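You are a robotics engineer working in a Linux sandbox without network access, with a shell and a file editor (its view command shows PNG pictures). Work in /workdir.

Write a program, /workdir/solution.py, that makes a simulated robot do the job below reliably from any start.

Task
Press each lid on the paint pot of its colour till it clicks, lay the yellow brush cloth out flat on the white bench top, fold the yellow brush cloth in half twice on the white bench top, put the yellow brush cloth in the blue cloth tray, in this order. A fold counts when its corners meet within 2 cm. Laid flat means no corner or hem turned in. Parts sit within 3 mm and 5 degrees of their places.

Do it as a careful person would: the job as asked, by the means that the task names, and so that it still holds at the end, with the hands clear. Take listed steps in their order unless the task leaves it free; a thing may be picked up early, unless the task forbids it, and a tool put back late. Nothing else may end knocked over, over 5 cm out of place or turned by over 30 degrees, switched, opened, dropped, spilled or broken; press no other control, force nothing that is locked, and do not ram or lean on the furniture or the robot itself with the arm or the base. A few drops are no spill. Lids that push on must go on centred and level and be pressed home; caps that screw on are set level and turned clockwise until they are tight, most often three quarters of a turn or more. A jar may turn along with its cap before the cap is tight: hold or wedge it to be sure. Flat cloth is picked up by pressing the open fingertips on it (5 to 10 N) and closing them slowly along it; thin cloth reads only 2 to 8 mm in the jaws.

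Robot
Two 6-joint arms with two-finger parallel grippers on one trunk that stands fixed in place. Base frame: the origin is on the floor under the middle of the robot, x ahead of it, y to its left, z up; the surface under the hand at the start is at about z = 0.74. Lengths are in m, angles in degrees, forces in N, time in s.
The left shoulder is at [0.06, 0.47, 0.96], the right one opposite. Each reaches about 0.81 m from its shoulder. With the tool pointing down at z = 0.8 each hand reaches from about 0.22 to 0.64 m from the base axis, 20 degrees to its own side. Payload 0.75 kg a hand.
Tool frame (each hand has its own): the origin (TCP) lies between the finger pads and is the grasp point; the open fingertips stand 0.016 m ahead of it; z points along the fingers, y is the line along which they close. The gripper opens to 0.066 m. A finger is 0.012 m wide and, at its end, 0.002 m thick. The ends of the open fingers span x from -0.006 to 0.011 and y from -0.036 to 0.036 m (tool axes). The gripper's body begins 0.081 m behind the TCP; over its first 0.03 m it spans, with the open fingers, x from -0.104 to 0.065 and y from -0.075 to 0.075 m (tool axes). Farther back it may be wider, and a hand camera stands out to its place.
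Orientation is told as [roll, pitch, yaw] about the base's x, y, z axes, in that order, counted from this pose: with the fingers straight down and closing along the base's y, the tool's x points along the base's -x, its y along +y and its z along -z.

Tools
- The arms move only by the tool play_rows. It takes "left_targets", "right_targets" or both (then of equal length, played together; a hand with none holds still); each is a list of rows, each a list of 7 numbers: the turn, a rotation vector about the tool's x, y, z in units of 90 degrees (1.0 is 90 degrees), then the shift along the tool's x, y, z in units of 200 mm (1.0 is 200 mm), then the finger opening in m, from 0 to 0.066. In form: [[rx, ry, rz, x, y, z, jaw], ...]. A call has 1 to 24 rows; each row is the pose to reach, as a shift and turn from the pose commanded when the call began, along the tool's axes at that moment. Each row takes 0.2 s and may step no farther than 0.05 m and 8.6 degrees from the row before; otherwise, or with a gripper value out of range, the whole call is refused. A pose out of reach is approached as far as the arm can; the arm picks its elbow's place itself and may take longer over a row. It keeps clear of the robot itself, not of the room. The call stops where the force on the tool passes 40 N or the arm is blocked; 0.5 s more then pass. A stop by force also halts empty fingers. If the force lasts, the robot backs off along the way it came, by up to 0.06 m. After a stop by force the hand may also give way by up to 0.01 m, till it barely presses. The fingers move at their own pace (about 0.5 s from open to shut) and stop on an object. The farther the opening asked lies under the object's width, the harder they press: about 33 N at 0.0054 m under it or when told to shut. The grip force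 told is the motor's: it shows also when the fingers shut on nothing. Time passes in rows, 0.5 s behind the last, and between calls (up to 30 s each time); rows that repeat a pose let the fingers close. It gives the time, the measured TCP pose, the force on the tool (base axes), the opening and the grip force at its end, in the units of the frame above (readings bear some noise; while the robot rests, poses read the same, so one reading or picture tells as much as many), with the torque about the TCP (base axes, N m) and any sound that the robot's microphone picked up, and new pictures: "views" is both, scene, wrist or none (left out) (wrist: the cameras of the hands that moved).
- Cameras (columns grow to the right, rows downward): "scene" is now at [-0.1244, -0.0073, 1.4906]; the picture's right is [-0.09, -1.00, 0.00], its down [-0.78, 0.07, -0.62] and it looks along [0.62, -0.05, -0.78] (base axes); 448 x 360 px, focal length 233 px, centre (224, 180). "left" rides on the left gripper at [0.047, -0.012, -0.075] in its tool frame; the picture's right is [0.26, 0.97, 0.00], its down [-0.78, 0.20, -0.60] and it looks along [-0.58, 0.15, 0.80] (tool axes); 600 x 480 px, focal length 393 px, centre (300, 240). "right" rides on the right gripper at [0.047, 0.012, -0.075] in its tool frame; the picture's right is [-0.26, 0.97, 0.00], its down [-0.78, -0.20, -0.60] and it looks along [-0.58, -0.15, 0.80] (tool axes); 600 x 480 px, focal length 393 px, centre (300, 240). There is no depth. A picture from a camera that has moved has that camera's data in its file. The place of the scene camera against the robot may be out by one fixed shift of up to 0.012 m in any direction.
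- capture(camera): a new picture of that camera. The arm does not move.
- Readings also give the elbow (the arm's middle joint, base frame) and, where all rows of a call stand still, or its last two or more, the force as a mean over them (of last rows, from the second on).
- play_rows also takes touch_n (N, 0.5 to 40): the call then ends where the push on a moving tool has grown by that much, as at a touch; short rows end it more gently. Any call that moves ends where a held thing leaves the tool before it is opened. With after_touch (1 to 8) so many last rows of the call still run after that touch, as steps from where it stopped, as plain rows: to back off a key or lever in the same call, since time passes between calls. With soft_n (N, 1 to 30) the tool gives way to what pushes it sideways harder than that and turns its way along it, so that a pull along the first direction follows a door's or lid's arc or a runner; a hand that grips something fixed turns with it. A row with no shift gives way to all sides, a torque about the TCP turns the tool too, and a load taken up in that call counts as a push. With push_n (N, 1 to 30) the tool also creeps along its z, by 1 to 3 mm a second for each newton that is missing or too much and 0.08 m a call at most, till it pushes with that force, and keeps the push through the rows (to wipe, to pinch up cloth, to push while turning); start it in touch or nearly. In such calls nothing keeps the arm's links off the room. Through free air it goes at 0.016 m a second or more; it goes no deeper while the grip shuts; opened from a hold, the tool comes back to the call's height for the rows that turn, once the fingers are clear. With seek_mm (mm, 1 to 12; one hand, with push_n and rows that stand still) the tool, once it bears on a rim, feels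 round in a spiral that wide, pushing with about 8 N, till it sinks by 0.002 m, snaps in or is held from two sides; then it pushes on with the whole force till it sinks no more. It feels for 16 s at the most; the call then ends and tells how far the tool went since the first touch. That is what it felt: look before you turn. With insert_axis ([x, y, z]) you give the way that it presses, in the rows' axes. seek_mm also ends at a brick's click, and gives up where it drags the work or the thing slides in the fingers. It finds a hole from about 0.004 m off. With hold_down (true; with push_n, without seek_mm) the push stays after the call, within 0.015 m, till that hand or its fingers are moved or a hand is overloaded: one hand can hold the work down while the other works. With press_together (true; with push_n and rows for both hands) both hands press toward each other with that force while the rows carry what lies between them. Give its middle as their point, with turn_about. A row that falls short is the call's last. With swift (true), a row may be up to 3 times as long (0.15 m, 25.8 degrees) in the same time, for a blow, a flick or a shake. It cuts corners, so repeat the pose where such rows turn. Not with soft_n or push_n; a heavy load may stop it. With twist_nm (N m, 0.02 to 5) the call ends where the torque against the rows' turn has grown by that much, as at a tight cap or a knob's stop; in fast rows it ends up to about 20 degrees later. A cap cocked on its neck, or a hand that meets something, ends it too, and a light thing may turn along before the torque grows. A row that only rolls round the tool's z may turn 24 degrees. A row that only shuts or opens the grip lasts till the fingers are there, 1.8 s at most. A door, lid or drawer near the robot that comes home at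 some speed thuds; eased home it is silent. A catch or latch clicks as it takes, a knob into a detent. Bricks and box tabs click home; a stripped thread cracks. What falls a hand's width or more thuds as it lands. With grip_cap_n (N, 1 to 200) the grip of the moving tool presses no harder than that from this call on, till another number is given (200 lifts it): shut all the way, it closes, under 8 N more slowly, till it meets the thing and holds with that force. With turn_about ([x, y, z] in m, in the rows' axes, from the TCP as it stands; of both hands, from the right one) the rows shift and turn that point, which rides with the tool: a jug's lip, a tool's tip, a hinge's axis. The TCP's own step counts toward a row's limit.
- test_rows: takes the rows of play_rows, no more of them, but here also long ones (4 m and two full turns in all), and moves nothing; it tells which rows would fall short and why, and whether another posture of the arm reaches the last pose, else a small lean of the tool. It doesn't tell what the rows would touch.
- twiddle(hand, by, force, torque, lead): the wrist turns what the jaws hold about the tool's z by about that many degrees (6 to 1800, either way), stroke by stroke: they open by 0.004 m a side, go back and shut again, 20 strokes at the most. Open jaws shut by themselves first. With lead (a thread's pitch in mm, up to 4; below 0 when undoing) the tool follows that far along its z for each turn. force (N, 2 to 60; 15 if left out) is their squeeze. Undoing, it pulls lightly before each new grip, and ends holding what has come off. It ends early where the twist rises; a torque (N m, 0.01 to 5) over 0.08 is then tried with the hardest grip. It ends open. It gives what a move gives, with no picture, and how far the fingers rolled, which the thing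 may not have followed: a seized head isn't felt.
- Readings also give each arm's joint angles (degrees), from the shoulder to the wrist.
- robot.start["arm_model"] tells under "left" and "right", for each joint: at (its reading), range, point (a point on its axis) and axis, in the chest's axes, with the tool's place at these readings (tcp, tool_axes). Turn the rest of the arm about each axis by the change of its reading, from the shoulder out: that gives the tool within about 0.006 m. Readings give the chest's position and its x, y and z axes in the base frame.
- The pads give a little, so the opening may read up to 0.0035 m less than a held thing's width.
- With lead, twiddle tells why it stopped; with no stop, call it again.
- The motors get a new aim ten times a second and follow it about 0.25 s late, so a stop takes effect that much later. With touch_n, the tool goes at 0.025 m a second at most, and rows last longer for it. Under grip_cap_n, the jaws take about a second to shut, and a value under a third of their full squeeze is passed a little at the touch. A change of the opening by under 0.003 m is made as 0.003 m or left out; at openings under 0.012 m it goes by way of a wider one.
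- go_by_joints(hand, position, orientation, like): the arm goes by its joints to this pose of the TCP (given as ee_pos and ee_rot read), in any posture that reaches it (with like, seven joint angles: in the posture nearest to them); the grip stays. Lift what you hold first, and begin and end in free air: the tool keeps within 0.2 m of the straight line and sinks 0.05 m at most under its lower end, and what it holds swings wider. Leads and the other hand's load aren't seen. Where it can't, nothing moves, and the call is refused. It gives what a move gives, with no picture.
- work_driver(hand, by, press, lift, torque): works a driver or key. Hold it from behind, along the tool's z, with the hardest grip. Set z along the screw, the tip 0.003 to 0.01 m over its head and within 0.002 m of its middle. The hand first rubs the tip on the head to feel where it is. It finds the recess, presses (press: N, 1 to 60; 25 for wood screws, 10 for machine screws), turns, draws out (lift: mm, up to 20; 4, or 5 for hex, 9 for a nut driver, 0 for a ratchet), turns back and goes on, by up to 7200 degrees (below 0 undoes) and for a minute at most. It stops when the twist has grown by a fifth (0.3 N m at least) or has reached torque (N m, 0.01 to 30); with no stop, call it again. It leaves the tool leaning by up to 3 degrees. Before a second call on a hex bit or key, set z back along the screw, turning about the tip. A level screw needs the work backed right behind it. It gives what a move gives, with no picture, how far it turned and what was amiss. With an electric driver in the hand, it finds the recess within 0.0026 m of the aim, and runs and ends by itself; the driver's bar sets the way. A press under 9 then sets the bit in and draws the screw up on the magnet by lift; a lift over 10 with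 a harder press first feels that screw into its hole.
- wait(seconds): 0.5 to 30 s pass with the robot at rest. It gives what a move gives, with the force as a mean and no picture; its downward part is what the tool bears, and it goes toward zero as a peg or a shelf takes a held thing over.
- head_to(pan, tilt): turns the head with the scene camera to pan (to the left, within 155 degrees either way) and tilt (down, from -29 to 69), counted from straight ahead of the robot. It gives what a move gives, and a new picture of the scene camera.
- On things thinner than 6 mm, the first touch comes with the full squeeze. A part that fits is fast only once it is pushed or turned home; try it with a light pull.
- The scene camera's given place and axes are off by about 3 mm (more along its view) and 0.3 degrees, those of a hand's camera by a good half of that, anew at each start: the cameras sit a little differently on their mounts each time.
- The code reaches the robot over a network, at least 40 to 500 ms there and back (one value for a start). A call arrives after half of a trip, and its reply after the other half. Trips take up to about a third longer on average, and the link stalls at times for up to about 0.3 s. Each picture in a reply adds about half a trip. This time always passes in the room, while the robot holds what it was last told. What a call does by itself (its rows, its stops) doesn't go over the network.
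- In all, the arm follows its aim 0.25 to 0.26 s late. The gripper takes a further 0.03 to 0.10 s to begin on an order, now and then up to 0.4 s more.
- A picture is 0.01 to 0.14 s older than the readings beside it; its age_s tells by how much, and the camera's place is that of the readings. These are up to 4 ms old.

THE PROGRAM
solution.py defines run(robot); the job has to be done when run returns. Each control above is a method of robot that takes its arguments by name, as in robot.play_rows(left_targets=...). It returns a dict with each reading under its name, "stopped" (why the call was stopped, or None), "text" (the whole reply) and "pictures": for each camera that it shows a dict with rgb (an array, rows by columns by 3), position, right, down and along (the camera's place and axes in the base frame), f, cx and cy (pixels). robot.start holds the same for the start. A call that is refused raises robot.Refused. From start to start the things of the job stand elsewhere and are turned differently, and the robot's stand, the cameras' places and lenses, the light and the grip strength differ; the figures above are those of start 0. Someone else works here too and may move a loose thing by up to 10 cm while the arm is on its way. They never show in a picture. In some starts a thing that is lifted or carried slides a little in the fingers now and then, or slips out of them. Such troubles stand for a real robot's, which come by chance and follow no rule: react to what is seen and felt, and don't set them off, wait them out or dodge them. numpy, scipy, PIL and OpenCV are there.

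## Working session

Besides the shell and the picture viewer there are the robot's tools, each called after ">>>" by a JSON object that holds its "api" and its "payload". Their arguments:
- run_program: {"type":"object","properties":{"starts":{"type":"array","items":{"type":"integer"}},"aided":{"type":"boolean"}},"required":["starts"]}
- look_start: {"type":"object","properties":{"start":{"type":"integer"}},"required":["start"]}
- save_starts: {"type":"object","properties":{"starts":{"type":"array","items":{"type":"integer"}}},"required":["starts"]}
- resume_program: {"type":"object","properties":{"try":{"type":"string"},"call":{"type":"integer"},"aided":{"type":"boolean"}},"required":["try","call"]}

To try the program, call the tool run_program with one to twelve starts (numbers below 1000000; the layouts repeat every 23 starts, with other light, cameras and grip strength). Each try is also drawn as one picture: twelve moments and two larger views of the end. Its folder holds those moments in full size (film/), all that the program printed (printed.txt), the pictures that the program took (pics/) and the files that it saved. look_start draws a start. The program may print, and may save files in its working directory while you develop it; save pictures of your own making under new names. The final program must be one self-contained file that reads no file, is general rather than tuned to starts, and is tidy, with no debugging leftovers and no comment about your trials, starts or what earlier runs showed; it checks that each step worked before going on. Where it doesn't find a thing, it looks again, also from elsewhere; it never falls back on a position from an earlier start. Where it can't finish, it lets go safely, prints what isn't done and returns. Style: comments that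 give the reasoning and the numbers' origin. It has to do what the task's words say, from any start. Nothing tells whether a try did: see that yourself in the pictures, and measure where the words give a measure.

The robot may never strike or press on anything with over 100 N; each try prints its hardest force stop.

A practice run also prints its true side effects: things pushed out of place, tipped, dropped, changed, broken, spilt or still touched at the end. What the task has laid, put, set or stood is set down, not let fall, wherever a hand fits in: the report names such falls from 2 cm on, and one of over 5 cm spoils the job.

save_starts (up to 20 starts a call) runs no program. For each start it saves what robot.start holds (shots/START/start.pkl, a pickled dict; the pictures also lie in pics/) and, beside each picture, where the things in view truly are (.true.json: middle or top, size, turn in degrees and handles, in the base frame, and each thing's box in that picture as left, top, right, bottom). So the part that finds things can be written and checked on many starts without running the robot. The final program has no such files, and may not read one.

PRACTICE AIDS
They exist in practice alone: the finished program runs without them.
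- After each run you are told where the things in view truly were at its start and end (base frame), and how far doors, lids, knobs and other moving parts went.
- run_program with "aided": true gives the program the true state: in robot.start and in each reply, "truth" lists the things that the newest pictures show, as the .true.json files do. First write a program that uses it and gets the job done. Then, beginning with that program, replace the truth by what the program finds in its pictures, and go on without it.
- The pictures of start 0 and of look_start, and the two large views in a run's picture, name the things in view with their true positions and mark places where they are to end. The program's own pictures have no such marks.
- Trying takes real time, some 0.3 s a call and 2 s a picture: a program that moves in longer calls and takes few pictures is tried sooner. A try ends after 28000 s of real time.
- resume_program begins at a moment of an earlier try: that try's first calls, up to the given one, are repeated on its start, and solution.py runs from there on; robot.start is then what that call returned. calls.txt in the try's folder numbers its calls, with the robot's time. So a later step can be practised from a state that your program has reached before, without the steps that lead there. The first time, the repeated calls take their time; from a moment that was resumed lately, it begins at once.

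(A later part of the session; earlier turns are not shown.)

```bash
cd /workdir; cat src/50_see.py src/52_outline.py src/55_hold.py
```

```text
# ---------------------------------------------------------------- seeing the cloth and the room for it

PLAN = Grid(0.16, 0.86, -0.8, 0.6, 0.002)
CLOTH_LEVEL = BENCH_Z + 0.002


def is_wood(colours):
    """Blue lies 0.11 to 0.27 under red and green on the board and 0.03 at most on the bench;
    unlike on a green lid, red is about as strong as green."""
    red, green, blue = colours.transpose(2, 0, 1)
    return (np.minimum(red, green) - blue > 0.065 * (red + 0.03)) & (red > 0.9 * green)


def is_blue(colours):
    """Blue leads red by 0.25 of its own strength or more on the tray, and by 0.05 at most on the bench."""
    return colours[..., 2] - colours[..., 0] > 0.17 * (colours.max(-1) + 0.08)


def largest(mask):
    labels, count = ndimage.label(mask)
    return labels == 1 + np.bincount(labels.ravel())[1:].argmax() if count else mask


def cloth_pixels(picture):
    """Where a picture shows cloth, and where the black robot hides what is behind.
    Red's lead over blue is 0.3 to 0.75 of it on the cloth, and about 0.2 on wood. Green lies
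    0.66 to 1 of the way from blue to red on the cloth, 0.6 on wood and 0.5 on cork."""
    red, green, blue = blur(picture.tinted(), 1.0).transpose(2, 0, 1)
    hue = (green - blue) / np.maximum(red - blue, 0.01)
    cloth = (red - blue > 0.28 * (red + 0.05)) & (hue > 0.63) & (hue < 1.2) & (picture.hidden() < 0.5)
    cloth = shrink(grow(shrink(cloth, 1), 3), 2)
    dark = np.maximum(np.maximum(red, green), blue) < 0.2
    return cloth, (picture.hidden() > 0.5) | (grow(shrink(dark, 3), 6) & ~cloth)


def cloth_plan(pictures, level=CLOTH_LEVEL):
    """On the plan: where all the pictures that see a place show cloth, and what they see."""
    cloth, seen = np.ones(PLAN.shape, bool), np.zeros(PLAN.shape, bool)
    for picture in pictures:
        yellow, hidden = cloth_pixels(picture)
        shows = picture.from_above(~hidden, PLAN, level) > 0.99
        cloth &= ~shows | (picture.from_above(yellow, PLAN, level) > 0.5)
        seen |= shows
    return cloth & seen, seen


def spots(mask):
    return PLAN.points(np.argwhere(mask)[:, ::-1])


def way_in(points, tip):
    return unit(points[norm(points - tip) < 0.05].mean(0) - tip)


def tip_of(points, direction):
    """The end of these points in a direction, and the way from there into the cloth."""
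    reach = points @ direction
    tip = points[(reach > reach.max() - 0.002) & (norm(points - points[reach.argmax()]) < 0.02)].mean(0)
    return tip, way_in(points, tip)


def box_in(pictures, test, level, within):
    """Corners of the rectangle round the largest patch, between these two y, whose colour passes
    `test` in any of the pictures (glare may bleach it in the others); None if there is none."""
    places = PLAN.everywhere(level)
    mask = np.zeros(PLAN.shape, bool)
    for picture in pictures:
        cloth, hidden = cloth_pixels(picture)
        passes = test(blur(picture.balanced(), 1.0)) & ~hidden & ~grow(cloth, 4)
        mask |= (picture.from_above(passes, PLAN, level) > 0.5) & (unit(places - picture.position)[..., 2] < -0.45)
    mask &= (places[..., 1] > within[0]) & (places[..., 1] < within[1])
    patch = largest(grow(shrink(mask, 3), 3))   # drops fringes and thin paint marks
    if patch.sum() * PLAN.step ** 2 < 0.005:
        return None
    return PLAN.points(cv2.boxPoints(cv2.minAreaRect(np.argwhere(patch)[:, ::-1].astype(np.float32))))


def has_size(corners, size, tolerance):
    return corners is not None and max(abs(np.sort(norm(np.diff(corners[:3], axis=0))) - size)) < tolerance


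LONG, SHORT = 0.415, 0.294   # the cloth's sides, measured in pictures of it lying flat
AHEAD, LEFT = heading(0), heading(90)


class Corner:
    """A corner of the outline, from lines fitted to the two edges that meet in it."""

    def __init__(self, outline, outward):
        self.point = tip_of(outline.points, outward)[0] + 0.002 * outward
        self.clean = False
        away = outline.border - self.point
        near = (norm(away) > 0.012) & (norm(away) < 0.06)
        normals, offsets, rough = [], [], 0.0
        for side in (1, -1):
            points = outline.border[near & (side * np.cross(outward, away)[:, 2] > 0), :2]
            if len(points) < 8:
                return
            normal = np.linalg.svd(points - points.mean(0))[2][1]
            normals.append(normal * np.sign(normal @ outward[:2]))
            offsets.append((points @ normals[-1]).mean() + PLAN.step / 2)
            rough = max(rough, (points @ normal).std())
        meeting = at_height(np.linalg.lstsq(normals, offsets, rcond=0.1)[0], BENCH_Z)
        # A flat corner is square within 10 degrees, its edges are straight within 2 mm, and they meet
        # within 9 mm of its tip; one that is turned in misses one of these by far.
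        square = abs(normals[0] @ normals[1]) < np.sin(np.radians(16))
        self.clean = square and rough < 0.0028 and norm(meeting - self.point) < 0.012
        if self.clean:
            self.point = (self.point + meeting) / 2


class Outline:
    """The cloth as it lies, from above."""

    def __init__(self, mask):
        self.mask = ndimage.binary_fill_holes(largest(mask))
        self.points = spots(self.mask)
        if len(self.points) < 500:
            raise Setback("the cloth isn't seen")
        self.depth = ndimage.distance_transform_edt(self.mask)[self.mask] * PLAN.step   # of each point
        self.border = self.points[self.depth < 1.2 * PLAN.step]
        self.share = len(self.points) * PLAN.step ** 2 / (LONG * SHORT)   # of the cloth's whole area
        box = cv2.boxPoints(cv2.minAreaRect(self.points[:, :2].astype(np.float32)))
        self.yaw = wrap(bearing(box[1] - box[0]), 90)
        self.ahead, self.across = heading(self.yaw), heading(self.yaw + 90)
        self.size = np.array([np.ptp(self.points @ way) for way in (self.ahead, self.across)]) + PLAN.step
        # Keys are (end, side): near -1 or far 1, right -1 or left 1.
        self.corners = {(end, side): Corner(self, unit(end * self.ahead + side * self.across))
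                        for end in (-1, 1) for side in (1, -1)}

    def corner(self, end, side):
        return self.corners[end, side].point

    def widest(self):
        return self.points[self.depth.argmax()]

    def tips(self):
        """Its pointed places, sharpest first, each with the way into the cloth. Round a free
        corner a quarter of a circle is cloth, round the end of a fold a third or more."""
        circle = disc(0.024 / PLAN.step).astype(np.float32)
        share = np.where(self.mask, cv2.filter2D(self.mask.astype(np.float32), -1, circle / circle.sum()), 1)
        sharp = (share == ndimage.minimum_filter(share, 25)) & (share < 0.36)
        return [(tip, way_in(self.points, tip)) for tip in spots(sharp)[share[sharp].argsort()]]

    def chord(self, through, along, width=0.02):
        """The two ends of the cloth on a line, averaged over a band this wide."""
        offsets = self.points - through
        aside, ends = offsets @ np.cross(UP, along), []
        for line in np.arange(-width / 2, width / 2, 0.004) + 0.002:
            reach = offsets[abs(aside - line) < 0.002] @ along
            if len(reach):
                ends.append([reach.min(), reach.max()])
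        if not ends:
            raise Setback("the cloth is out of shape")
        return through + np.outer(np.mean(ends, axis=0), along)

    def clean_end(self, end):
        """Whether the near or far end is a whole short side with both its corners."""
        length = norm(self.corner(end, 1) - self.corner(end, -1))
        return self.corners[end, 1].clean and self.corners[end, -1].clean and abs(length - SHORT) < 0.022

    def is_flat(self):
        """A hem that is turned in by a finger's width already costs 4 % of the area."""
        whole = all(norm(self.corner(1, side) - self.corner(-1, side)) > LONG - 0.014 for side in (1, -1))
        return whole and self.clean_end(1) and self.clean_end(-1) and self.share > 0.97


# ---------------------------------------------------------------- handling cloth

OVER_ALL = 0.83   # fingertips at this height clear the pots and the heaped cloth


def facing(arm, point, lean=0.0, aside=0.0):
    """Tool axes with fingers and camera turned outward, toward `point`."""
    way = arm.outward(point) + aside
    return tool_axes(way, lean, way)


def side_on(arm, inward):
    """Closing along x, so that the jaws lie in the plane of a cloth that hangs between the hands,
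    with the fingers leaning toward the other hand."""
    return tool_axes(-90 * arm.sign, inward, -90 * arm.sign)


def on_bench(point, axes):
    """Fingertip position at which the lowest edge of the leaning fingertips touches `point`."""
    edge = np.interp(-axes[2, 0], [-0.1, 0.1], [-0.006, 0.011])
    return at_height(point, BENCH_Z + 0.001) - edge * axes[:, 0]


def grips(arm, point, yaws, leans=(0, 5, 10, -10, 15, -15, 20, -20, 25, 30, 35, 40, 45)):
    """The poses for pinching at `point`, the most upright first. The hand leans only about
    its closing line, so that both fingertips touch."""
    for lean, yaw in itertools.product(leans, yaws):
        axes = tool_axes(yaw, lean, yaw)
        if arm.can(on_bench(point, axes), axes):
            yield on_bench(point, axes), axes


def first(poses):
    for pose in poses:
        return pose
    raise Setback("the cloth is out of reach")


def grip_along(arm, point, closing, **options):
    """The pose that closes along this direction at `point`, with the camera looking outward."""
    outward = arm.outward(point)
    yaw = outward + wrap(bearing(closing) + 90 - outward, 180)
    return first(pose for off in (0, 6, -6, 12, -12, 20, -20) for pose in grips(arm, point, [yaw + off], **options))


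def holding(arm, least=0.00015):
    """Shut on nothing the jaws read 0, on a mere edge some tenths of a mm, on a layer 1 to 2 mm."""
    return arm.jaw == 0 and arm.width > least


def still_held(*arms):
    if not all(map(holding, arms)):
        raise Setback("the cloth isn't in the fingers")


def hover(rig, holds, jaw):
    """Bring the fingertips just over the poses {arm: (position, axes)}."""
    rig.move({arm: [Way(at_height(arm.aimed[0], max(arm.aimed[0][2], OVER_ALL))),
                    Way(at_height(position, OVER_ALL), axes, jaw), Way(position + 0.02 * UP)]
              for arm, (position, axes) in holds.items()})
    rig.settle(*holds, within=0.0015)


def pinch(rig, holds, force=7.0, opening=OPEN, slide=np.zeros(3)):
    """Press the open fingertips on the cloth and shut them slowly, pressing 2 N harder as the cloth
    gathers. It is too stiff to buckle over less than about 5 cm, so the jaws open wide. The hand
    may slide meanwhile, so that one finger stands still."""
    hover(rig, holds, opening)
    rig.move({arm: [Way(position), Way(push=-force * UP)] for arm, (position, _) in holds.items()}, speed=0.04)
    shares = np.linspace(0, 1, int(round(opening / 0.006)) + 1)[1:]
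    rig.move({arm: [Way(position + share * slide, jaw=opening * (1 - share), push=-(force + 2 * share) * UP)
                    for share in shares] for arm, (position, _) in holds.items()})
    rig.move({arm: [Way(push=0 * UP), Way(position + slide + 0.015 * UP)]
              for arm, (position, _) in holds.items()}, speed=0.05)


def stroke(arm, choices):
    """Poses along the first of these strokes (from, to) that a hand can make. It leans only where
    it must, for a leaning hand's camera comes as low as the pots."""
    for start, end in choices:
        paths = [[next(grips(arm, point, [yaw]), None) for point in np.linspace(start, end, 4)]
                 for yaw in arm.outward((start + end) / 2) + np.array([0, 30, -30, 60, -60])]
        paths = [path for path in paths if all(path)]
        if paths:
            return min(paths, key=lambda path: max(axes[2, 2] for _, axes in path))
    raise Setback("the cloth is out of reach")


def drag(rig, strokes, force=5.0):
    """Slide the cloth under shut fingertips, which grip it better than the bench does."""
    hover(rig, {arm: path[0] for arm, path in strokes.items()}, 0.004)
    rig.move({arm: [Way(path[0][0]), Way(push=-force * UP), *(Way(*pose) for pose in path[1:]),
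                    Way(push=0 * UP), Way(path[-1][0] + 0.02 * UP)] for arm, path in strokes.items()}, speed=0.06)


def abreast(rig, apart, inward=15.0):
    """A stance: for each hand its place from the middle between them, and its axes."""
    return {arm: (arm.sign * apart / 2 * LEFT, side_on(arm, inward)) for arm in rig.arms}


def turned(stance, rotation):
    return {arm: (rotation @ offset, rotation @ axes) for arm, (offset, axes) in stance.items()}


def lead(rig, *stations, **options):
    """Lead the hands through stations of (middle, stance)."""
    rig.move({arm: [Way(np.array(middle) + stance[arm][0], stance[arm][1]) for middle, stance in stations]
              for arm in stations[0][1]}, **options)


def lay(rig, stance, start, end, length, level=BENCH_Z):
    """Lower a cloth that hangs by `length`, so that it lands at `start` and trails behind the hands.
    Their path bulges (a superellipse of power 1.4), which draws the part that has landed taut."""
    start, end = at_height(start, level), at_height(end, level)
    path = [(start + (end - start) * max(1 - share ** 1.4, 0) ** (1 / 1.4) + share * length * UP, stance)
            for share in (1 + 0.03 / length, 1, 0.95, 0.85, 0.7, 0.5, 0.3, 0.16)]
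    lead(rig, path[0])
    rig.wait(1)
    still_held(*stance)
    lead(rig, *path[1:], speed=0.12)


def lift_off(rig, *arms, jaw=0.03):
    """Open, and draw the fingers back along their own length."""
    rig.move({arm: [Way(jaw=jaw), Way(arm.aimed[0] - 0.05 * arm.aimed[1][:, 2])] for arm in arms}, speed=0.1)
    rig.move({arm: [Way(at_height(arm.aimed[0], max(arm.aimed[0][2], 0.88)), jaw=OPEN)] for arm in arms})


def put_down(rig, lane):
    """Lay whatever the hands hold in the lane, and take them away."""
    holders = [arm for arm in rig.arms if holding(arm)]
    with suppress(Setback):
        if len(holders) == 2:
            stance = abreast(rig, 0.2, 20)
            lead(rig, ([0.4, lane, 1.05], stance), ([0.48, lane, 0.8], stance))
        elif holders:
            arm = holders[0]
            park(rig, rig.other(arm))
            # Its tail lands first and stays clear of the heap, to be picked up by again.
            rig.rise(arm, 1.0)
            rig.swing(arm, [0.33, lane, 1.23], facing(arm, [0.33, lane]))
            rig.go(arm, [0.52, lane + 0.02 * arm.sign, 0.79], facing(arm, [0.52, lane], 10))
    with suppress(Setback):
        rig.open(*rig.arms)
    for arm in rig.arms * 2:   # one may be in the other's way at first
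        with suppress(Setback):
            park(rig, arm)


def look_at_cloth(rig, lane):
    """Each hand's fingers hide a part that the other sees; the scene camera fills in the rest."""
    rig.move({arm: [Way(at_height(arm.aimed[0], max(arm.aimed[0][2], 0.9)), jaw=OPEN)] for arm in rig.arms})
    for arm in sorted(rig.arms, key=lambda arm: -arm.sign * (arm.aimed[0][1] - lane)):
        rig.swing(arm, [0.38, lane + arm.sign * 0.3, 1.04], side_on(arm, -10))
    rig.wait()
    mask, seen = cloth_plan([rig.look(arm) for arm in rig.arms])
    return Outline(mask | (cloth_plan([rig.look()])[0] & ~seen))
```

```bash
cd /workdir; cat src/57_room.py src/60_unfold.py
```

```text
# ---------------------------------------------------------------- room on the bench
# The cloth is spread in a lane between the board and the tray that is hardly wider than itself.
# What stands in that lane is slid aside, and put back at the end.

PITCH, STRIP_END = 0.06, 0.03   # from pot to pot, and from an end pot's middle to the strip's end
BOARD_LEVEL, BOARD_LENGTH = 0.749, 0.26
TRAY_FLOOR, TRAY_RIM, TRAY_SIZE = 0.744, 0.764, np.array([0.23, 0.29])
LANE_WIDTH = SHORT + 0.04


def uncover_pots(rig):
    """Find lids and pots, after dragging the heaped cloth off the strip if it lies on it.
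    Returns them, and the pictures."""
    for drags_left in (3, 2, 1, 0):
        pictures = survey(rig)
        lids, pots = lids_and_pots(pictures)
        with suppress(Setback):
            outline = look_at_cloth(rig, -0.05)
            # A pot that doesn't show may be under the cloth, next to one that does.
            reach = 0.028 + PITCH * (len(pots) < len(COLOURS))
            if drags_left and any(norm((outline.points - pot.top)[:, :2]).min() < reach for pot in pots.values()):
                drag(rig, {rig.right: stroke(rig.right, [(outline.widest(), outline.widest() - 0.07 * LEFT)])})
                park(rig, rig.right)
                continue
        park(rig, rig.right)
        return lids, pots, pictures


def board_edge(rig, pictures):
    """The y of the board's right edge; if no board shows from anywhere, none is in the way."""
    for aside in (-0.06, 0.04, None):
        board = box_in(pictures, is_wood, BOARD_LEVEL, (-0.1, 0.55))
        if aside is None or board is not None and abs(np.ptp(board[:, 1]) - BOARD_LENGTH) < 0.04:
            return np.inf if board is None else board[:, 1].min()
        pictures = pictures + survey(rig, aside)
        park(rig, rig.left)


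class Tray:
    """The tray, as the right hand sees it from the front and from the left."""

    def __init__(self, rig):
        arm, self.pictures = rig.right, []
        for hand in rig.arms:
            park(rig, hand)
        corners = box_in([rig.look()], is_blue, TRAY_RIM, (-0.8, 0.0))
        for yaws in ((0, -90), (-45, 45), (60, -20)):
            middle = at_height(arm.aimed[0] + 0.12 * AHEAD if corners is None else corners.mean(0), 1.04)
            # The camera looks past the fingers at what lies 0.2 m ahead of them.
            self.pictures += look_from(rig, arm, [(middle - 0.19 * heading(yaw), tool_axes(yaw, -10, yaw)) for yaw in yaws])
            corners = box_in(self.pictures, is_blue, TRAY_RIM, (-0.8, 0.0))
            if has_size(corners, TRAY_SIZE, 0.03):
                break
        else:
            raise Setback("the tray isn't seen")
        self.middle, self.left_end = corners.mean(0), corners[:, 1].max()
        short = min(np.diff(corners[:3], axis=0), key=norm)
        self.rightward = unit(short) * -np.sign(short[1])   # along its short sides

    def inside(self, points):
        """How far points lie inside the rim; below 0 outside."""
        offsets = (points - self.middle) @ np.array([self.rightward, np.cross(UP, self.rightward)]).T
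        return (TRAY_SIZE / 2 - abs(offsets)).min(-1)

    def push(self, rig, distance):
        """Slide it to the right, or back, by its right wall; two spread fingertips keep it from turning."""
        arm, way = rig.right, np.sign(distance) * self.rightward
        wall = at_height(self.middle + TRAY_SIZE[0] / 2 * self.rightward, TRAY_FLOOR + 0.008)
        rig.travel(arm, wall - 0.03 * way, tool_axes(bearing(-self.rightward)), OVER_ALL, OPEN)
        end = wall + (abs(distance) - 0.01) * way   # the fingers' and the wall's thickness
        rig.move({arm: [Way(end), Way(end - 0.01 * way), Way(at_height(end - 0.01 * way, OVER_ALL))]}, speed=0.04)


class Room:
    """The lane, and what has been moved to make it."""

    def __init__(self, pots, board):
        self.pots, self.board = pots, board
        self.strip_shift = np.zeros(3)
        self.tray = self.tray_home = None

    @property
    def strip_end(self):
        return min(pot.top[1] for pot in self.pots.values()) - STRIP_END

    @property
    def left(self):
        return min(self.board, self.strip_end)

    @property
    def lane(self):
        """The y of its middle: as near to the robot's own as leaves 3 cm beside the cloth."""
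        right = -np.inf if self.tray is None else self.tray.left_end
        return max((self.left + right) / 2, min(self.left - SHORT / 2 - 0.03, -0.03))

    def is_clear(self, points):
        """Whether fingertips at these points stay off the strip and the tray's rim."""
        off_pots = all(norm((points - pot.top)[:, :2]).min() > 0.045 for pot in self.pots.values())
        return off_pots and abs(self.tray.inside(points)).min() > 0.015

    def slide_strip(self, rig, shift):
        """Lead it by a lid near its middle; lifting by 1 mm spares the board the arm's weight."""
        arm = rig.left
        colour, pot = sorted(self.pots.items(), key=lambda item: item[1].top[1])[-2]
        park(rig, rig.right)
        for _ in range(3):
            lid = measure_lid(rig, arm, colour, Round(LID, pot.top + LID_SINK * pot.axis, pot.axis))
            if lid and grip_lid(rig, arm, lid, np.eye(3), -90, self.pots.values(), 0.001) is not None:
                break
        else:
            raise Setback("the strip of pots couldn't be moved")
        start = arm.position
        rig.shift(arm, shift, speed=0.05)
        moved = at_height(arm.position - start, 0) * holds_lid(arm)
        let_go(rig, arm)
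        park(rig, arm)
        self.strip_shift += moved
        for pot in self.pots.values():
            pot.top = pot.top + moved

    def clear(self, rig):
        if self.board - 0.2 < self.strip_end < self.board - 0.02:
            # Along itself till it ends with the board, and 1 cm in from the board's far edge.
            self.slide_strip(rig, (self.board + 0.005 - self.strip_end) * LEFT - 0.01 * AHEAD)
        for pushes_left in (2, 1, 0):
            try:
                self.tray = Tray(rig)
            except Setback:
                if self.tray is None:
                    raise
                return   # the cloth lies over it
            self.tray_home = self.tray.middle if self.tray_home is None else self.tray_home
            lack = LANE_WIDTH - (self.left - self.tray.left_end)
            if lack < 0.012 or not pushes_left:
                return
            self.tray.push(rig, lack)

    def restore(self, rig):
        """Slide back what has come 3 cm or more off its place."""
        if norm(self.strip_shift) > 0.03:   # 1 cm short, for it may have been about to tip off the board
            self.slide_strip(rig, 0.01 * unit(self.strip_shift) - self.strip_shift)
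        for _ in range(2):
            off = 0.0 if self.tray is None else (self.tray.middle - self.tray_home) @ self.tray.rightward
            if off > 0.03:
                self.tray.push(rig, 0.005 - off)
                self.tray = Tray(rig)


# ---------------------------------------------------------------- from a heap to the corners of a short side

TAIL_LEVEL = 0.89                      # a level hand at this height clears the pots
HANG = np.array([0.45, -0.03, 1.37])   # both hands reach under this, and the cloth hangs free
DIAGONAL = 0.41                        # opposite corners hang 0.43 m or more apart, neighbours 0.39 at most


def corner_grips(arm, tip, inward):
    """The poses that close along a corner's diagonal, the outer finger on its very tip."""
    point = tip + (OPEN / 2 + 0.004) * inward
    outward = arm.outward(point)
    yaw = outward + wrap(bearing(inward) + 90 - outward, 180)
    return grips(arm, point, yaw + np.array([0, 15, -15, 30, -30]))


def pick_up(rig, outline, room, attempt):
    """Pinch the heap at one of its sharpest tips, which mostly are corners of the cloth, or else well
    inside it; later attempts try other places first. Returns the arm that holds it."""
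    inner = outline.points[np.argsort(-outline.depth)[:2000:200]]
    places = outline.tips()[:2] + [(point - OPEN / 2 * way, way) for point in inner for way in (AHEAD, LEFT)]
    for tip, inward in places[(0, 0, 2, 1)[attempt % 4]:]:
        for arm in rig.arms if tip[1] > 0.03 else rig.arms[::-1]:
            pose = next(corner_grips(arm, tip, inward), None)
            if pose and room.is_clear(pose[0] + np.outer(np.linspace(-0.035, 0.035, 5), pose[1][:, 1])):
                park(rig, rig.other(arm))
                pinch(rig, {arm: pose})
                still_held(arm)
                return arm
    raise Setback("the cloth is out of reach")


def lowest_ray(picture):
    """The ray to the lowest point of the hanging cloth, or None if that is hidden."""
    pixels = np.argwhere(largest(cloth_pixels(picture)[0]))[:, ::-1]
    if len(pixels) < 300:
        return None
    rays = unit(picture.rays(pixels))
    lowest = rays[:, 2] < rays[:, 2].min() + 0.004
    u, v = pixels[lowest].mean(0).round().astype(int)
    if grow(np.pad(picture.hidden(), 1, constant_values=1), 5)[v + 1, u + 1]:
        return None
    return unit(rays[lowest].mean(0))


def tail_view(arm, tail, aside):
    """The pose from which the camera, under the fingers, is level with `tail`."""
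    aside *= -arm.sign
    return tail - 0.19 * heading(arm.outward(tail) + aside), facing(arm, tail, 68, aside)


def sight_tail(rig, arm):
    """The line from this hand's camera to the cloth's lowest point, if that shows."""
    picture = rig.look(arm)
    ray = lowest_ray(picture)
    return [] if ray is None else [(picture.position, ray)]


def meeting_point(lines, top):
    """Where the lines of sight meet; if they don't tell, straight under `top`."""
    if not lines:
        raise Setback("the hanging cloth isn't seen")
    across = [np.eye(3) - np.outer(ray, ray) for _, ray in lines] + [0.002 * np.diag([1, 1, 0])]
    through = [origin for origin, _ in lines] + [top]
    return np.linalg.solve(sum(across), sum(a @ p for a, p in zip(across, through)))


def hang(rig, arm, height, twist=0.0):
    position = at_height(HANG, height)
    rig.go(arm, position, facing(arm, position, 0, twist), speed=0.2)
    still_held(arm)


def take_tail(rig, holder, deeper, twist):
    """With the other hand, grip the lowest point of the cloth that hangs from `holder`.
    Returns how far that is from the holder's fingertips."""
    arm = rig.other(holder)
    lines = sight_tail(rig, arm)
    while not lines and holder.position[2] > 1.15:   # a short tail hangs above the picture
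        hang(rig, holder, holder.position[2] - 0.13)
        lines = sight_tail(rig, arm)
    tail = meeting_point(lines, holder.position)
    hang(rig, holder, min(HANG[2], holder.position[2] + TAIL_LEVEL - tail[2]), twist)
    tail[2] = TAIL_LEVEL
    lines = []
    for aside in (28, 0):
        rig.go(arm, *tail_view(arm, tail, aside))
        lines += sight_tail(rig, arm)
    tail = meeting_point(lines, holder.position)
    length = norm(tail - holder.position)
    if tail[2] < TAIL_LEVEL - 0.04:
        raise Setback("the cloth hangs too low")
    # Fingers that come from the side push the cloth away, so it is lowered in between them.
    way = heading(arm.outward(tail))
    under = tail - 0.022 * UP + 0.028 * way
    rig.move({arm: [Way(under - 0.12 * way, facing(arm, tail, 80), OPEN), Way(under)]})
    rig.shift(holder, -(0.044 + deeper) * UP, speed=0.1)
    rig.go(arm, jaw=0.0)
    return length


def side_by_side(rig, holder, length, lane):
    """Bring up the hand that has just taken the tail, with slack in the cloth."""
    arm, half = rig.other(holder), np.clip(0.35 * length, 0.045, 0.105)
    places = {hand: np.array([HANG[0], lane + hand.sign * half, 1.03]) for hand in rig.arms}
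    rig.move({arm: [Way(places[arm])], holder: [Way(places[holder] + half * UP, facing(holder, places[holder]))]}, 0.2)
    return places


def hand_over(rig, holder, length, lane):
    """Leave the cloth to the hand that has taken its tail."""
    arm = rig.other(holder)
    places = side_by_side(rig, holder, length, lane)
    if length > 0.27:
        # Cloth that falls on the pots snags there, so it is let go of high up, if it is
        # long enough for the other hand to turn its fingers down first.
        rig.swing(arm, places[arm] + 0.12 * UP, facing(arm, places[arm], 20))
        rig.move({hand: [Way(places[hand] + 0.3 * UP, facing(hand, places[hand]))] for hand in rig.arms}, 0.2)
    still_held(arm)
    rig.go(holder, jaw=OPEN)
    rig.go(holder, [0.36, 0.3 * holder.sign, 1.2], tool_axes(), speed=0.2)
    if length <= 0.27:
        rig.swing(arm, places[arm] + 0.15 * UP, facing(arm, places[arm], 20))
    hang(rig, arm, HANG[2])
    park(rig, holder)


def hold_diagonal(rig, holder, lane):
    """From a hold anywhere on the cloth to two opposite corners: the lowest point of a hanging
    cloth is a corner, and the lowest under a corner is the opposite one. Returns their distance."""
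    rig.rise(holder, 1.0)
    hang(rig, holder, HANG[2])
    # The first hold may be on an edge, from which the cloth hangs almost as long as from a corner.
    for enough in (DIAGONAL + 0.03, DIAGONAL, DIAGONAL, DIAGONAL):
        arm = rig.other(holder)
        view = tail_view(arm, at_height(HANG, TAIL_LEVEL + 0.025), 0)
        rig.swing(arm, *view)   # the wrist has to bend the other way, which it can only by its joints
        rig.wait()
        length = take_tail(rig, holder, 0.0, 0)
        if not holding(arm, 0.0006):   # offer it once more, turned and deeper
            rig.move({arm: [Way(jaw=OPEN), Way(*view)]})
            rig.shift(holder, 0.05 * UP)
            length = take_tail(rig, holder, 0.012, 55 * holder.sign)
        if not holding(arm, 0.0006):
            rig.move({arm: [Way(jaw=OPEN), Way(*view)]})
            raise Setback("the hanging corner escapes the fingers")
        if length > enough:
            places = side_by_side(rig, holder, length, lane)
            rig.swing(arm, places[arm] + 0.12 * UP, facing(arm, places[arm], 20))
            still_held(*rig.arms)
            return length
        hand_over(rig, holder, length, lane)
        holder = arm
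    raise Setback("no two opposite corners were found")


def shake(rig, middle, apart, give):
    slack, taut = (middle, abreast(rig, apart - give, 25)), (middle, abreast(rig, apart, 25))
    lead(rig, taut)
    lead(rig, slack, taut, slack, taut, speed=0.7, swift=True)
    still_held(*rig.arms)


def lay_flaps(rig, length, lane):
    """The other two corners hang from the stretched diagonal as flaps. Trail them onto the bench.
    Returns the tip of the left one, which shares a short side with the left hand, and the way into it."""
    taut = abreast(rig, length)
    for _ in range(3):
        shake(rig, [0.4, lane, 1.06], length + 0.005, 0.2)
        lead(rig, ([0.28, lane, 1.01], taut), ([0.52, lane, 0.84], taut))
        still_held(*rig.arms)
        points = spots(largest(cloth_plan([rig.look()])[0]))
        # By the cloth's proportions it lies 0.085 m left of the middle and trails by 0.1 m or more.
        flap = points[(abs(points[:, 1] - lane - 0.085) < 0.055) & (points[:, 0] < 0.5)]
        if len(flap) > 500:
            return tip_of(flap, -AHEAD)
    raise Setback("the cloth's free corners don't hang down")


def hold_short_side(rig, length, lane):
    """From the diagonal to the two ends of a short side."""
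    tip, inward = lay_flaps(rig, length, lane)
    arm = rig.right
    # The corner that is let go of goes away from the flap, so as not to fall on it.
    rig.shift(arm, 0.06 * AHEAD + 0.06 * LEFT - 0.02 * UP)
    lift_off(rig, arm, jaw=OPEN)
    rig.go(rig.left, axes=side_on(rig.left, 35))
    for _ in range(3):
        position, axes = first(corner_grips(arm, tip, inward))
        rig.travel(arm, position - 0.15 * axes[:, 2] + 0.05 * axes[:, 0], axes, OVER_ALL, OPEN)
        points = spots(cloth_plan([rig.look(arm)])[0])
        points = points[norm(points - tip) < 0.08]
        if len(points) < 100:
            raise Setback("a corner isn't where it was")
        tip, inward = tip_of(points, -inward)
        pinch(rig, {arm: first(corner_grips(arm, tip, inward))})
        if holding(arm, 0.0006):
            break
    still_held(*rig.arms)
```

```bash
cd /workdir; cat src/70_flat.py src/80_fold.py src/90_run.py; cat dev/xe.py dev/x19.py; cat dev/proxy.py
```

```text
# ---------------------------------------------------------------- laying the cloth flat

BENCH_EDGE = 0.21   # x of the bench's front edge
NEAR_EDGE = 0.24    # where the cloth's near edge is laid


def lay_out(rig, lane, apart):
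    """Lift the held short side till the cloth hangs free, shake down what lies over it,
    lay the cloth from far to near, and let go of it at the bench's edge."""
    lead(rig, ([0.4, lane, 0.98], abreast(rig, apart - 0.04, 20)), speed=0.2)
    shake(rig, [0.4, lane, 1.2], apart, 0.11)
    stance = abreast(rig, apart)
    lay(rig, stance, [0.675, lane], [0.27, lane], LONG - 0.05)
    lead(rig, ([0.225, lane, BENCH_Z + 0.02], turned(stance, turn(np.radians(28) * LEFT))), speed=0.08)
    lift_off(rig, *rig.arms, jaw=OPEN)


def take_near_end(rig, outline):
    """Pinch the hem at both near corners, the outer finger just on the cloth. Returns the hands' distance."""
    along = unit(outline.corner(-1, 1) - outline.corner(-1, -1))
    inward = np.cross(along, UP)
    points = {arm: outline.corner(-1, arm.sign) + (OPEN / 2 + 0.003) * inward - arm.sign * 0.014 * along
              for arm in rig.arms}
    deeper = max(0.0, ROBOT_FRONT + 0.078 - min(point[0] for point in points.values()))
    pinch(rig, {arm: grip_along(arm, points[arm] + deeper * inward, inward) for arm in rig.arms})
    still_held(*rig.arms)
    return norm(rig.left.aimed[0] - rig.right.aimed[0])


def across_at(outline, x):
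    """For each side, points of the cloth at this x, from its edge to its middle."""
    ys = outline.points[(abs(outline.points[:, 0] - x) < PLAN.step) & (outline.depth > 0.02), 1]
    if not len(ys):
        raise Setback("the cloth doesn't reach the bench's edge")
    return {1: np.linspace([x, ys.max(), 0], [x, ys.mean() + 0.06, 0], 4),
            -1: np.linspace([x, ys.min(), 0], [x, ys.mean() - 0.06, 0], 4)}


def hang_over_edge(rig, outline):
    """Slide the near end over the bench's edge, where it hangs out straight. Two thirds of the
    cloth's length stay on top and hold it there. Returns how far it was moved."""
    far = min(outline.corner(1, side)[0] for side in (1, -1))
    total = max(far - (BENCH_EDGE + 2 / 3 * LONG), 0.0)
    count, moved = int(np.ceil(total / 0.1)), 0.0
    for _ in range(count):   # a longer piece would ruck up ahead of the fingers
        step = total / count
        points = across_at(outline, BENCH_EDGE + 0.02 + step + moved)
        drag(rig, {arm: stroke(arm, [(point - moved * AHEAD, point - (moved + step) * AHEAD) for point in points[arm.sign]])
                   for arm in rig.arms})
        moved += step
    return moved


def draw_back(rig, outline, lane, moved):
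    """Draw the cloth by its far corners to its place in the lane."""
    tips = {side: outline.corner(1, side) - moved * AHEAD for side in (1, -1)}
    along = unit(tips[1] - tips[-1])
    half = min(norm(tips[1] - tips[-1]), SHORT) / 2 + 0.003
    drag(rig, {arm: stroke(arm, [(tips[arm.sign] + back * np.cross(UP, along) - arm.sign * 0.025 * along,
                                  np.array([NEAR_EDGE + LONG - back, lane + arm.sign * (half - 0.025), 0]))
                                 for back in (0.03, 0.045, 0.06, 0.08, 0.1)]) for arm in rig.arms})


def is_ready(outline, lane):
    """Whether it lies flat, and in its place in the lane."""
    off = outline.points.mean(0)[:2] - [NEAR_EDGE + LONG / 2, lane]
    return outline.is_flat() and abs(outline.yaw) < 10 and norm(off) < 0.035


def spread(rig, room, attempt):
    """One go at laying the cloth flat from however it lies. Returns its outline.

    Laid down by a short side, the trailing end comes out straight and the held end rumpled;
    that one is then straightened over the bench's edge. If only the near end is good, the
    cloth is taken by it and laid again. Every fourth attempt begins afresh in any case."""
    lane = room.lane
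    outline = look_at_cloth(rig, lane)
    for lays in range(4):
        go_on = lays > 0 or attempt % 4 < 3
        if go_on and is_ready(outline, lane):
            return outline
        if go_on and lays < 3 and outline.clean_end(-1) and outline.share > 0.6:
            lay_out(rig, lane, take_near_end(rig, outline))
        elif lays == 0:
            hold_short_side(rig, hold_diagonal(rig, pick_up(rig, outline, room, attempt), lane), lane)
            lay_out(rig, lane, SHORT - 0.06)   # the corners are held 3 cm in from their tips
        else:
            break
        outline = look_at_cloth(rig, lane)
        for least in (0.5, 0.7):   # a second time only if most of it lies open
            if outline.share > least:
                draw_back(rig, outline, lane, hang_over_edge(rig, outline))
                outline = look_at_cloth(rig, lane)
            if outline.clean_end(-1):
                break
    raise Setback("the cloth doesn't lie flat")


# ---------------------------------------------------------------- folding, and into the tray
# A pinched corner stays rumpled, and an edge that trails comes out straight. So the hands pinch the
# cloth on the line of the fold, lift it till the halves hang side by side, and drag them down flat.

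FOLD_EDGE = 0.305   # the hands, leaning away from the robot, can let go of a fold at this x
FOLD_FORCE = 16.0   # pressed this hard, both fingertips draw in as much cloth, and all its layers


def check_fold(outline, size):
    """Halves that miss each other show as a packet that is too long, or not a full rectangle."""
    if max(abs(outline.size - size)) > 0.025 or outline.share * LONG * SHORT < 0.85 * outline.size.prod():
        raise Setback("a fold hasn't come out even")
    return outline


def fold_across(rig, outline, lane):
    """The first fold, which halves the long sides. Returns the new outline."""
    middle = outline.points.mean(0)
    sides = outline.chord(middle, outline.across, 0.1)
    # On each side, midway between the cloth's ends as they lie there.
    points = {arm: outline.chord(side - arm.sign * 0.035 * outline.across, outline.ahead, 0.04).mean(0)
              + arm.sign * 0.017 * outline.across for arm, side in zip(rig.arms, sides[::-1])}
    line = points[rig.left] - points[rig.right]
    holds = {arm: grip_along(arm, points[arm], np.cross(line, UP)) for arm in rig.arms}
    pinch(rig, holds, FOLD_FORCE)
    still_held(*rig.arms)
    rig.move({arm: [Way(position + (LONG / 2 + 0.02) * UP)] for arm, (position, _) in holds.items()}, speed=0.1)
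    # The half that lands in front is drawn under the other one only after about 9 cm of dragging.
    stance = abreast(rig, norm(line), 5)
    lay(rig, stance, [FOLD_EDGE + LONG / 2 + 0.09, lane], [FOLD_EDGE, lane], LONG / 2 - 0.02)
    # The fingers tip over before they open, so that the fold lies down too.
    lead(rig, ([FOLD_EDGE, lane, BENCH_Z + 0.012], turned(stance, turn(np.radians(15) * -LEFT))), speed=0.06)
    still_held(*rig.arms)
    lift_off(rig, *rig.arms)
    return check_fold(look_at_cloth(rig, lane), [LONG / 2 + 0.005, SHORT + 0.005])


def towing(way, lean):
    """Axes for drawing a fold along `way`: closing along it, the fingers leaning back to the cloth."""
    return tool_axes(bearing(way) + 90, lean, bearing(-way))


# The second fold's way down: share of the run, height of the fingertips, lean of the fingers.
SECOND_FOLD = [(0, 0.135, 45), (0.09, 0.088, 45), (0.5, 0.075, 45), (0.77, 0.05, 38), (0.93, 0.025, 30), (1, 0.012, 28)]


def fold_along(rig, outline, room):
    """The second fold. Its line is too short for two hands, so one takes it in the middle and lays
    it down toward the tray, with the lane's whole width as its run. Returns the new outline."""
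    arm = rig.right
    middle = outline.points.mean(0)
    point = outline.chord(middle + 0.03 * outline.ahead, outline.across, 0.1).mean(0) - 0.03 * outline.ahead
    position, axes = grip_along(arm, point, outline.across)
    pinch(rig, {arm: (position, axes)}, FOLD_FORCE)
    still_held(arm)
    way, start = -LEFT, np.array([point[0], room.left - 0.045, BENCH_Z])
    run = min(start[1] - room.tray.left_end - 0.075, 0.26)
    # Its corners hang 0.16 m under the fingers.
    rig.move({arm: [Way(position + 0.18 * UP), Way(start + 0.18 * UP, towing(way, 45))]}, speed=0.1)
    rig.move({arm: [Way(start + share * run * way + height * UP, towing(way, lean))
                    for share, height, lean in SECOND_FOLD]}, speed=0.08)
    still_held(arm)
    lift_off(rig, arm)
    return check_fold(look_at_cloth(rig, room.lane), [LONG / 2 + 0.005, SHORT / 2 + 0.012])


def put_in_tray(rig, outline, room):
    """Take the packet by its last fold and tow it over the rim. All layers are held there and trail
    behind, so they stay as they lie."""
    arm, tray = rig.right, Tray(rig)
    room.tray = tray
    way = -outline.across
    fold = outline.chord(outline.points.mean(0), way, 0.04)[1]
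    # One fingertip comes down 15 mm outside the fold and shoves it up against the other, which stands still.
    # The lean of 6 degrees lets the one stand on the bench and the other on the packet.
    pinch(rig, {arm: (fold - 0.01 * way + 0.004 * UP, towing(way, 6))}, opening=0.05, slide=-0.025 * way)
    still_held(arm)
    # A smooth curve that ends along the tray's short sides, with the packet in its middle.
    start, end = at_height(arm.aimed[0], 0), at_height(tray.middle + 0.05 * tray.rightward, 0)
    span = norm(end - start)
    points = [start, start + 0.3 * span * way, end - 0.45 * span * tray.rightward, end]
    ways = []
    for t in np.linspace(0, 1, 11)[1:]:
        place = np.array([(1 - t) ** 3, 3 * t * (1 - t) ** 2, 3 * t * t * (1 - t), t ** 3]) @ points
        course = np.array([(1 - t) ** 2, 2 * t * (1 - t), t * t]) @ np.diff(points, axis=0)
        height = np.interp(norm(end - place), [0, 0.06], [TRAY_FLOOR + 0.014, TRAY_RIM + 0.035])
        ways.append(Way(at_height(place, height), towing(course, 30)))
    rig.move({arm: ways}, speed=0.06)
    still_held(arm)
    lift_off(rig, arm)
    room.tray = Tray(rig)
    packet = Outline(cloth_plan(room.tray.pictures, TRAY_FLOOR + 0.006)[0])
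    if room.tray.inside(packet.border).min() < 0 or abs(packet.share / outline.share - 1) > 0.2:
        raise Setback("the cloth doesn't lie folded in the tray")


# ---------------------------------------------------------------- the job

STEPS = ("lids pressed on the pots", "cloth laid flat", "cloth folded twice", "cloth put in the tray")
TIME_LIMIT = 3000   # s; one go at the cloth takes about 400


def do_cloth(rig, room, done):
    """Whatever goes wrong with the cloth, the remedy is to spread it out afresh."""
    for attempt in itertools.count():
        del done[1:]
        try:
            room.clear(rig)
            outline = spread(rig, room, attempt)
            done.append(STEPS[1])
            outline = fold_along(rig, fold_across(rig, outline, room.lane), room)
            done.append(STEPS[2])
            put_in_tray(rig, outline, room)
            return done.append(STEPS[3])
        except Setback:
            if rig.reply["t"] > TIME_LIMIT or attempt == 20:
                raise
            put_down(rig, room.lane)


def run(robot):
    rig, room, done = Rig(robot), None, []
    try:
        calibrate(rig)
        lids, pots, pictures = uncover_pots(rig)
        close_pots(rig, lids, pots)
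        done.append(STEPS[0])
        room = Room(pots, board_edge(rig, pictures))
        do_cloth(rig, room, done)
    except (Setback, robot.Refused) as trouble:
        print(f"Not done: {', '.join(STEPS[len(done):])} ({trouble}).")
    put_down(rig, room.lane if room else 0.0)
    if room:
        try:
            room.restore(rig)
        except (Setback, robot.Refused) as trouble:
            print(f"Not done: strip and tray slid back to their places ({trouble}).")
        put_down(rig, room.lane)
def cloth(): return PX.truth['yellow brush cloth']
def own(): return np.array(cloth()['own_corners'])
def dists():
    o=own(); return (1000*np.array([norm(o[i]-o[j]) for i,j in((0,1),(1,2),(2,3),(3,0),(0,2),(1,3))])).round()
def tstate():
    try: return ['open',cloth()['lies_open'],'d',dists(),'top',cloth()['top_z']]
    except KeyError: return []
def peek(t,hands=()):
    old=PX.__dict__.get('tag',''); PX.tag=t
    for a in hands: RIG[0].look(a)
    RIG[0].look(); PX.tag=old
def trect(t):
    c=np.array(t.get('centre',t.get('top'))); return np.array([c+i*heading(t['yaw'])*t['size'][0]/2+j*heading(t['yaw']+90)*t['size'][1]/2 for i,j in((1,1),(1,-1),(-1,-1),(-1,1))])
_lac=look_at_cloth
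def look_at_cloth(rig,lane):
    old=PX.__dict__.get('tag',''); fr=traceback.extract_stack()[-2]; PX.tag=fr.name+':'+PX.__dict__.get('did',''); o=_lac(rig,lane)
    say('OUT',PX.tag,'share %.2f'%o.share,(o.size*1000).round(),'yaw %.0f'%o.yaw,''.join(str(int(c.clean)) for c in o.corners.values()),'FLAT' if o.is_flat() else '',*tstate()); PX.tag=old; PX.did=''; return o
_pinch=pinch
def pinch(rig,holds,force=7.0,**k):
    who=traceback.extract_stack()[-2].name
    try: o0=own()
    except KeyError: o0=None
    _pinch(rig,holds,force,**k); extra=[]
    if who in('fold_across','fold_along','put_in_tray') and o0 is not None:
        peek('pinched'); o1=own(); mid=np.mean([p for p,_ in holds.values()],axis=0); cl=AHEAD if who=='fold_across' else LEFT; sg=np.sign((o0-mid)@cl)
        extra=['from',((o0-mid)@cl*1000).round(),'in',(-(o1-o0)@cl*sg*1000).round()]
    say('PINCH',who,[round(a.width*1000,1) for a in holds],*extra)
_init_s=Setback.__init__
def _sb(s,*a):
    _init_s(s,*a); st=[f.name for f in traceback.extract_stack()[:-1] if f.name not in('g','run','main','<module>','call')]
    say('SETBACK',*a,'<'.join(st[::-1][:5]))
Setback.__init__=_sb
def did(names):
    for name in names.split():
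        def wrapf(f,name=name):
            def g(*a,**k):
                r=f(*a,**k); PX.did=name; return r
            return g
        globals()[name]=wrapf(globals()[name])
did('lay_out draw_back put_down')
_tt=take_tail
def take_tail(rig,holder,*a):
    PX.tag='tail'; r=_tt(rig,holder,*a); PX.tag=''; arm=rig.other(holder)
    try: d=[norm(own()-h.position).min() for h in(holder,)]
    except KeyError: d=''
    say('TAIL',arm.side,'%.3f'%r,'w %.1f %.1f'%(holder.width*1000,arm.width*1000)); return r
_lay=lay
def lay(rig,stance,start,end,length,*a):
    say('LAY w',[round(a.width*1000,1) for a in stance]); return _lay(rig,stance,start,end,length,*a)
_tray=Tray.__init__
def _tray2(s,rig):
    old=PX.__dict__.get('tag',''); PX.tag='tray'; _tray(s,rig); PX.tag=old; t=PX.truth.get('cloth tray')
    say('TRAY',s.middle[:2],'left %.3f'%s.left_end,'yaw %.0f'%(bearing(s.rightward)+90),len(s.pictures),*(['true',t['top'][:2],'%.3f'%trect(t)[:,1].max(),wrap(t['yaw']-90,180)] if t else []),*tstate())
Tray.__init__=_tray2
trace('lay_flaps')
def truth_room(rig):
    rig.look(); st=PX.truth['paint pot strip']
    pots={c:Round(POT,np.array(st['centre'])+[0,0,.017]+k*.0595*heading(st['yaw'])) for c,k in zip(COLOURS,(-1.5,-.5,.5,1.5))}
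    return Room(pots,trect(PX.truth['paint pot board'])[:,1].min())
_lo=lift_off
def lift_off(rig,*arms,**k):
    who=traceback.extract_stack()[-2].name
    if who in('fold_along','put_in_tray','fold_across'): peek('laid',[rig.left] if who=='fold_along' else []); say('LAID',who,*tstate())
    _lo(rig,*arms,**k)
_mv=Rig.move
def _mv2(s,ways,*a,**k):
    who=traceback.extract_stack()[-2].name
    if who=='fold_along' and len(ways[s.right])==6:
        w=ways[s.right]
        for part in(w[:1],w[1:3]): _mv(s,{s.right:part},*a,**k); peek('f2',[s.left])
        return _mv(s,{s.right:w[3:]},*a,**k)
    _mv(s,ways,*a,**k)
Rig.move=_mv2
ROOM=[]; _ri=Room.__init__
def _ri2(s,*a):
    _ri(s,*a); ROOM.append(s); peek('room'); say('ROOM board %.3f strip %.3f'%(s.board,s.strip_end),'true',*['%.3f'%trect(PX.truth[n])[:,1].min() for n in('paint pot board','paint pot strip')])
Room.__init__=_ri2
_ss=Room.slide_strip
def _ss2(s,rig,shift):
    PX.tag='slide'; _ss(s,rig,shift); peek('slid'); t=PX.truth['paint pot strip']; say('SLID',shift,s.strip_shift,'true',t['centre'],t['yaw'],t['tilt'])
Room.slide_strip=_ss2
trace('survey lids_and_pots measure_lid grip_lid set_lid lid_on_pot close_pot uncover_pots calibrate')
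did('fold_across fold_along')
def main(robot):
    global SECOND_FOLD
    CAP[0]=3900
    try: JOB(robot); say('JOB END')
    except Exception: say(traceback.format_exc())
    rig=RIG[0]; peek('end'); say('FINAL',*tstate())
    SECOND_FOLD=[(0,.15,15),(.15,.11,20),(.5,.085,25),(.77,.055,28),(.93,.028,28),(1,.012,28)]
    while ROOM and time.time()-PX.t0<2700:
        say('EXTRA')
        try: put_down(rig,ROOM[0].lane); do_cloth(rig,ROOM[0],['x']); say('EXTRA DONE')
        except Exception: say(traceback.format_exc())


# ==== development only
import pickle, time, builtins, traceback, os
class Proxy:
    def __init__(s,robot):
        s._r=robot; s.start=robot.start; s.Refused=robot.Refused; s.log=[('start',{},dict(robot.start))]; s.truth={}; s.t0=time.time(); s.n=0; s.states={}
        s._note(robot.start)
    def _note(s,r):
        s.t=r.get('t',getattr(s,'t',0))
        for t in r.get('truth') or []: s.truth[t['name']]=t
    def __getattr__(s,name):
        def call(**kw):
            s.n+=1
            if time.time()-s.t0>CAP[0]: raise TimeUp()
            if RIG: s.states[s.n-1]={a.side:(a.aim,a.command,a.jaw,a.push) for a in RIG[0].arms}
            r=getattr(s._r,name)(**kw); s._note(r); d=dict(r)
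            if d.get('pictures'): d['pictures']={c:{k:v for k,v in p.items() if k!='rgb'} for c,p in d['pictures'].items()}
            s.log.append((name,kw,d))
            if 'left_ee_pos' in r:
                extra=[x for x in r['text'].split('\n') if not x.startswith(('left','right','t:','chest','head pan','stops so far'))]
                if extra: say('   >>',' | '.join(extra)[:200])
            return r
        return call
LOG=open('log.txt','w'); PX=None; PICS=[]; NOTES=[]
def fmt(a):
    if isinstance(a,np.ndarray): return np.array2string(a,precision=4,suppress_small=True,max_line_width=200).replace('\n','')
    if isinstance(a,(float,np.floating)): return '%.4g'%a
    if isinstance(a,(list,tuple)): return '['+', '.join(fmt(x) for x in a)+']'
    return str(a)
def say(*a): print('[%d %.0f/%.0f]'%(PX.n,PX.t,time.time()-PX.t0),*map(fmt,a),file=LOG,flush=True)
_look=Rig.look
def _look2(s,arm=None):
    p=_look(s,arm); p.n=PX.n; p.truth={t['name']:t for t in PX.log[-1][2].get('truth') or []}; p.tag=getattr(PX,'__dict__').get('tag',''); PICS.append(p); return p
Rig.look=_look2
def tag(t): PX.tag=t; say('##',t)
def dump():
    if RIG: PX.states[PX.n]={a.side:(a.aim,a.command,a.jaw,a.push) for a in RIG[0].arms}
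    out=[]
    for p in PICS:
        d={k:v for k,v in p.__dict__.items() if k in('focal','centre','told','position','axes','joints','width','tip','tool','n','truth','tag')}
        d['png']=cv2.imencode('.png',p.rgb)[1]; d['side']=p.arm.side if p.arm else 'scene'; out.append(d)
    st={k:v for k,v in PX.start.items() if k!='pictures'}
    pickle.dump(dict(pics=out,calls=PX.log[1:],states=PX.states,n0=PX.__dict__.get('n0',0),start=st,notes=NOTES,arms={a.side:(a.error,a.white,a.fingers) for a in RIG[0].arms} if RIG else None),open('log.pkl','wb'))
RIG=[]
_init=Rig.__init__
def _init2(s,r): _init(s,r); RIG.append(s)
Rig.__init__=_init2
JOB=run; CAP=[1e9]
class TimeUp(BaseException): pass
def run(robot):
    global PX
    PX=Proxy(robot)
    try: main(PX)
    except TimeUp: say('TIME UP'); print('dev time cap')
    except Exception: say(traceback.format_exc()); print(traceback.format_exc().strip().split("\n")[-1][-90:])
    finally: say('end'); dump()

def resumed(robot):
    """Rig for a resumed try; STATES comes from dev/mkstate.py. None when the try begins afresh."""
    if robot.start.get('t',1)==0: return None
    import base64,zlib
    r=robot._r.wait(seconds=.5); S=pickle.loads(zlib.decompress(base64.b85decode(STATES)))
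    s=min(S,key=lambda s:abs(s['t']-r['t'])+1000*norm(np.array(s['pos'])-np.r_[r['left_ee_pos'],r['right_ee_pos']]))
    robot.start=s['start']; robot.n=s['n']+1; robot.n0=s['n']+1; rig=Rig(robot); rig.take(r); robot._note(r)
    for a in rig.arms:
        a.error,a.white,a.fingers=s['arms'][a.side]
        if s['state']: a.aim,a.command,a.jaw,a.push=s['state'][a.side]
        else: a.aim=a.q.copy(); rig.swing(a,a.position,a.axes)
    say('resumed',s['run'],s['n']); return rig
```

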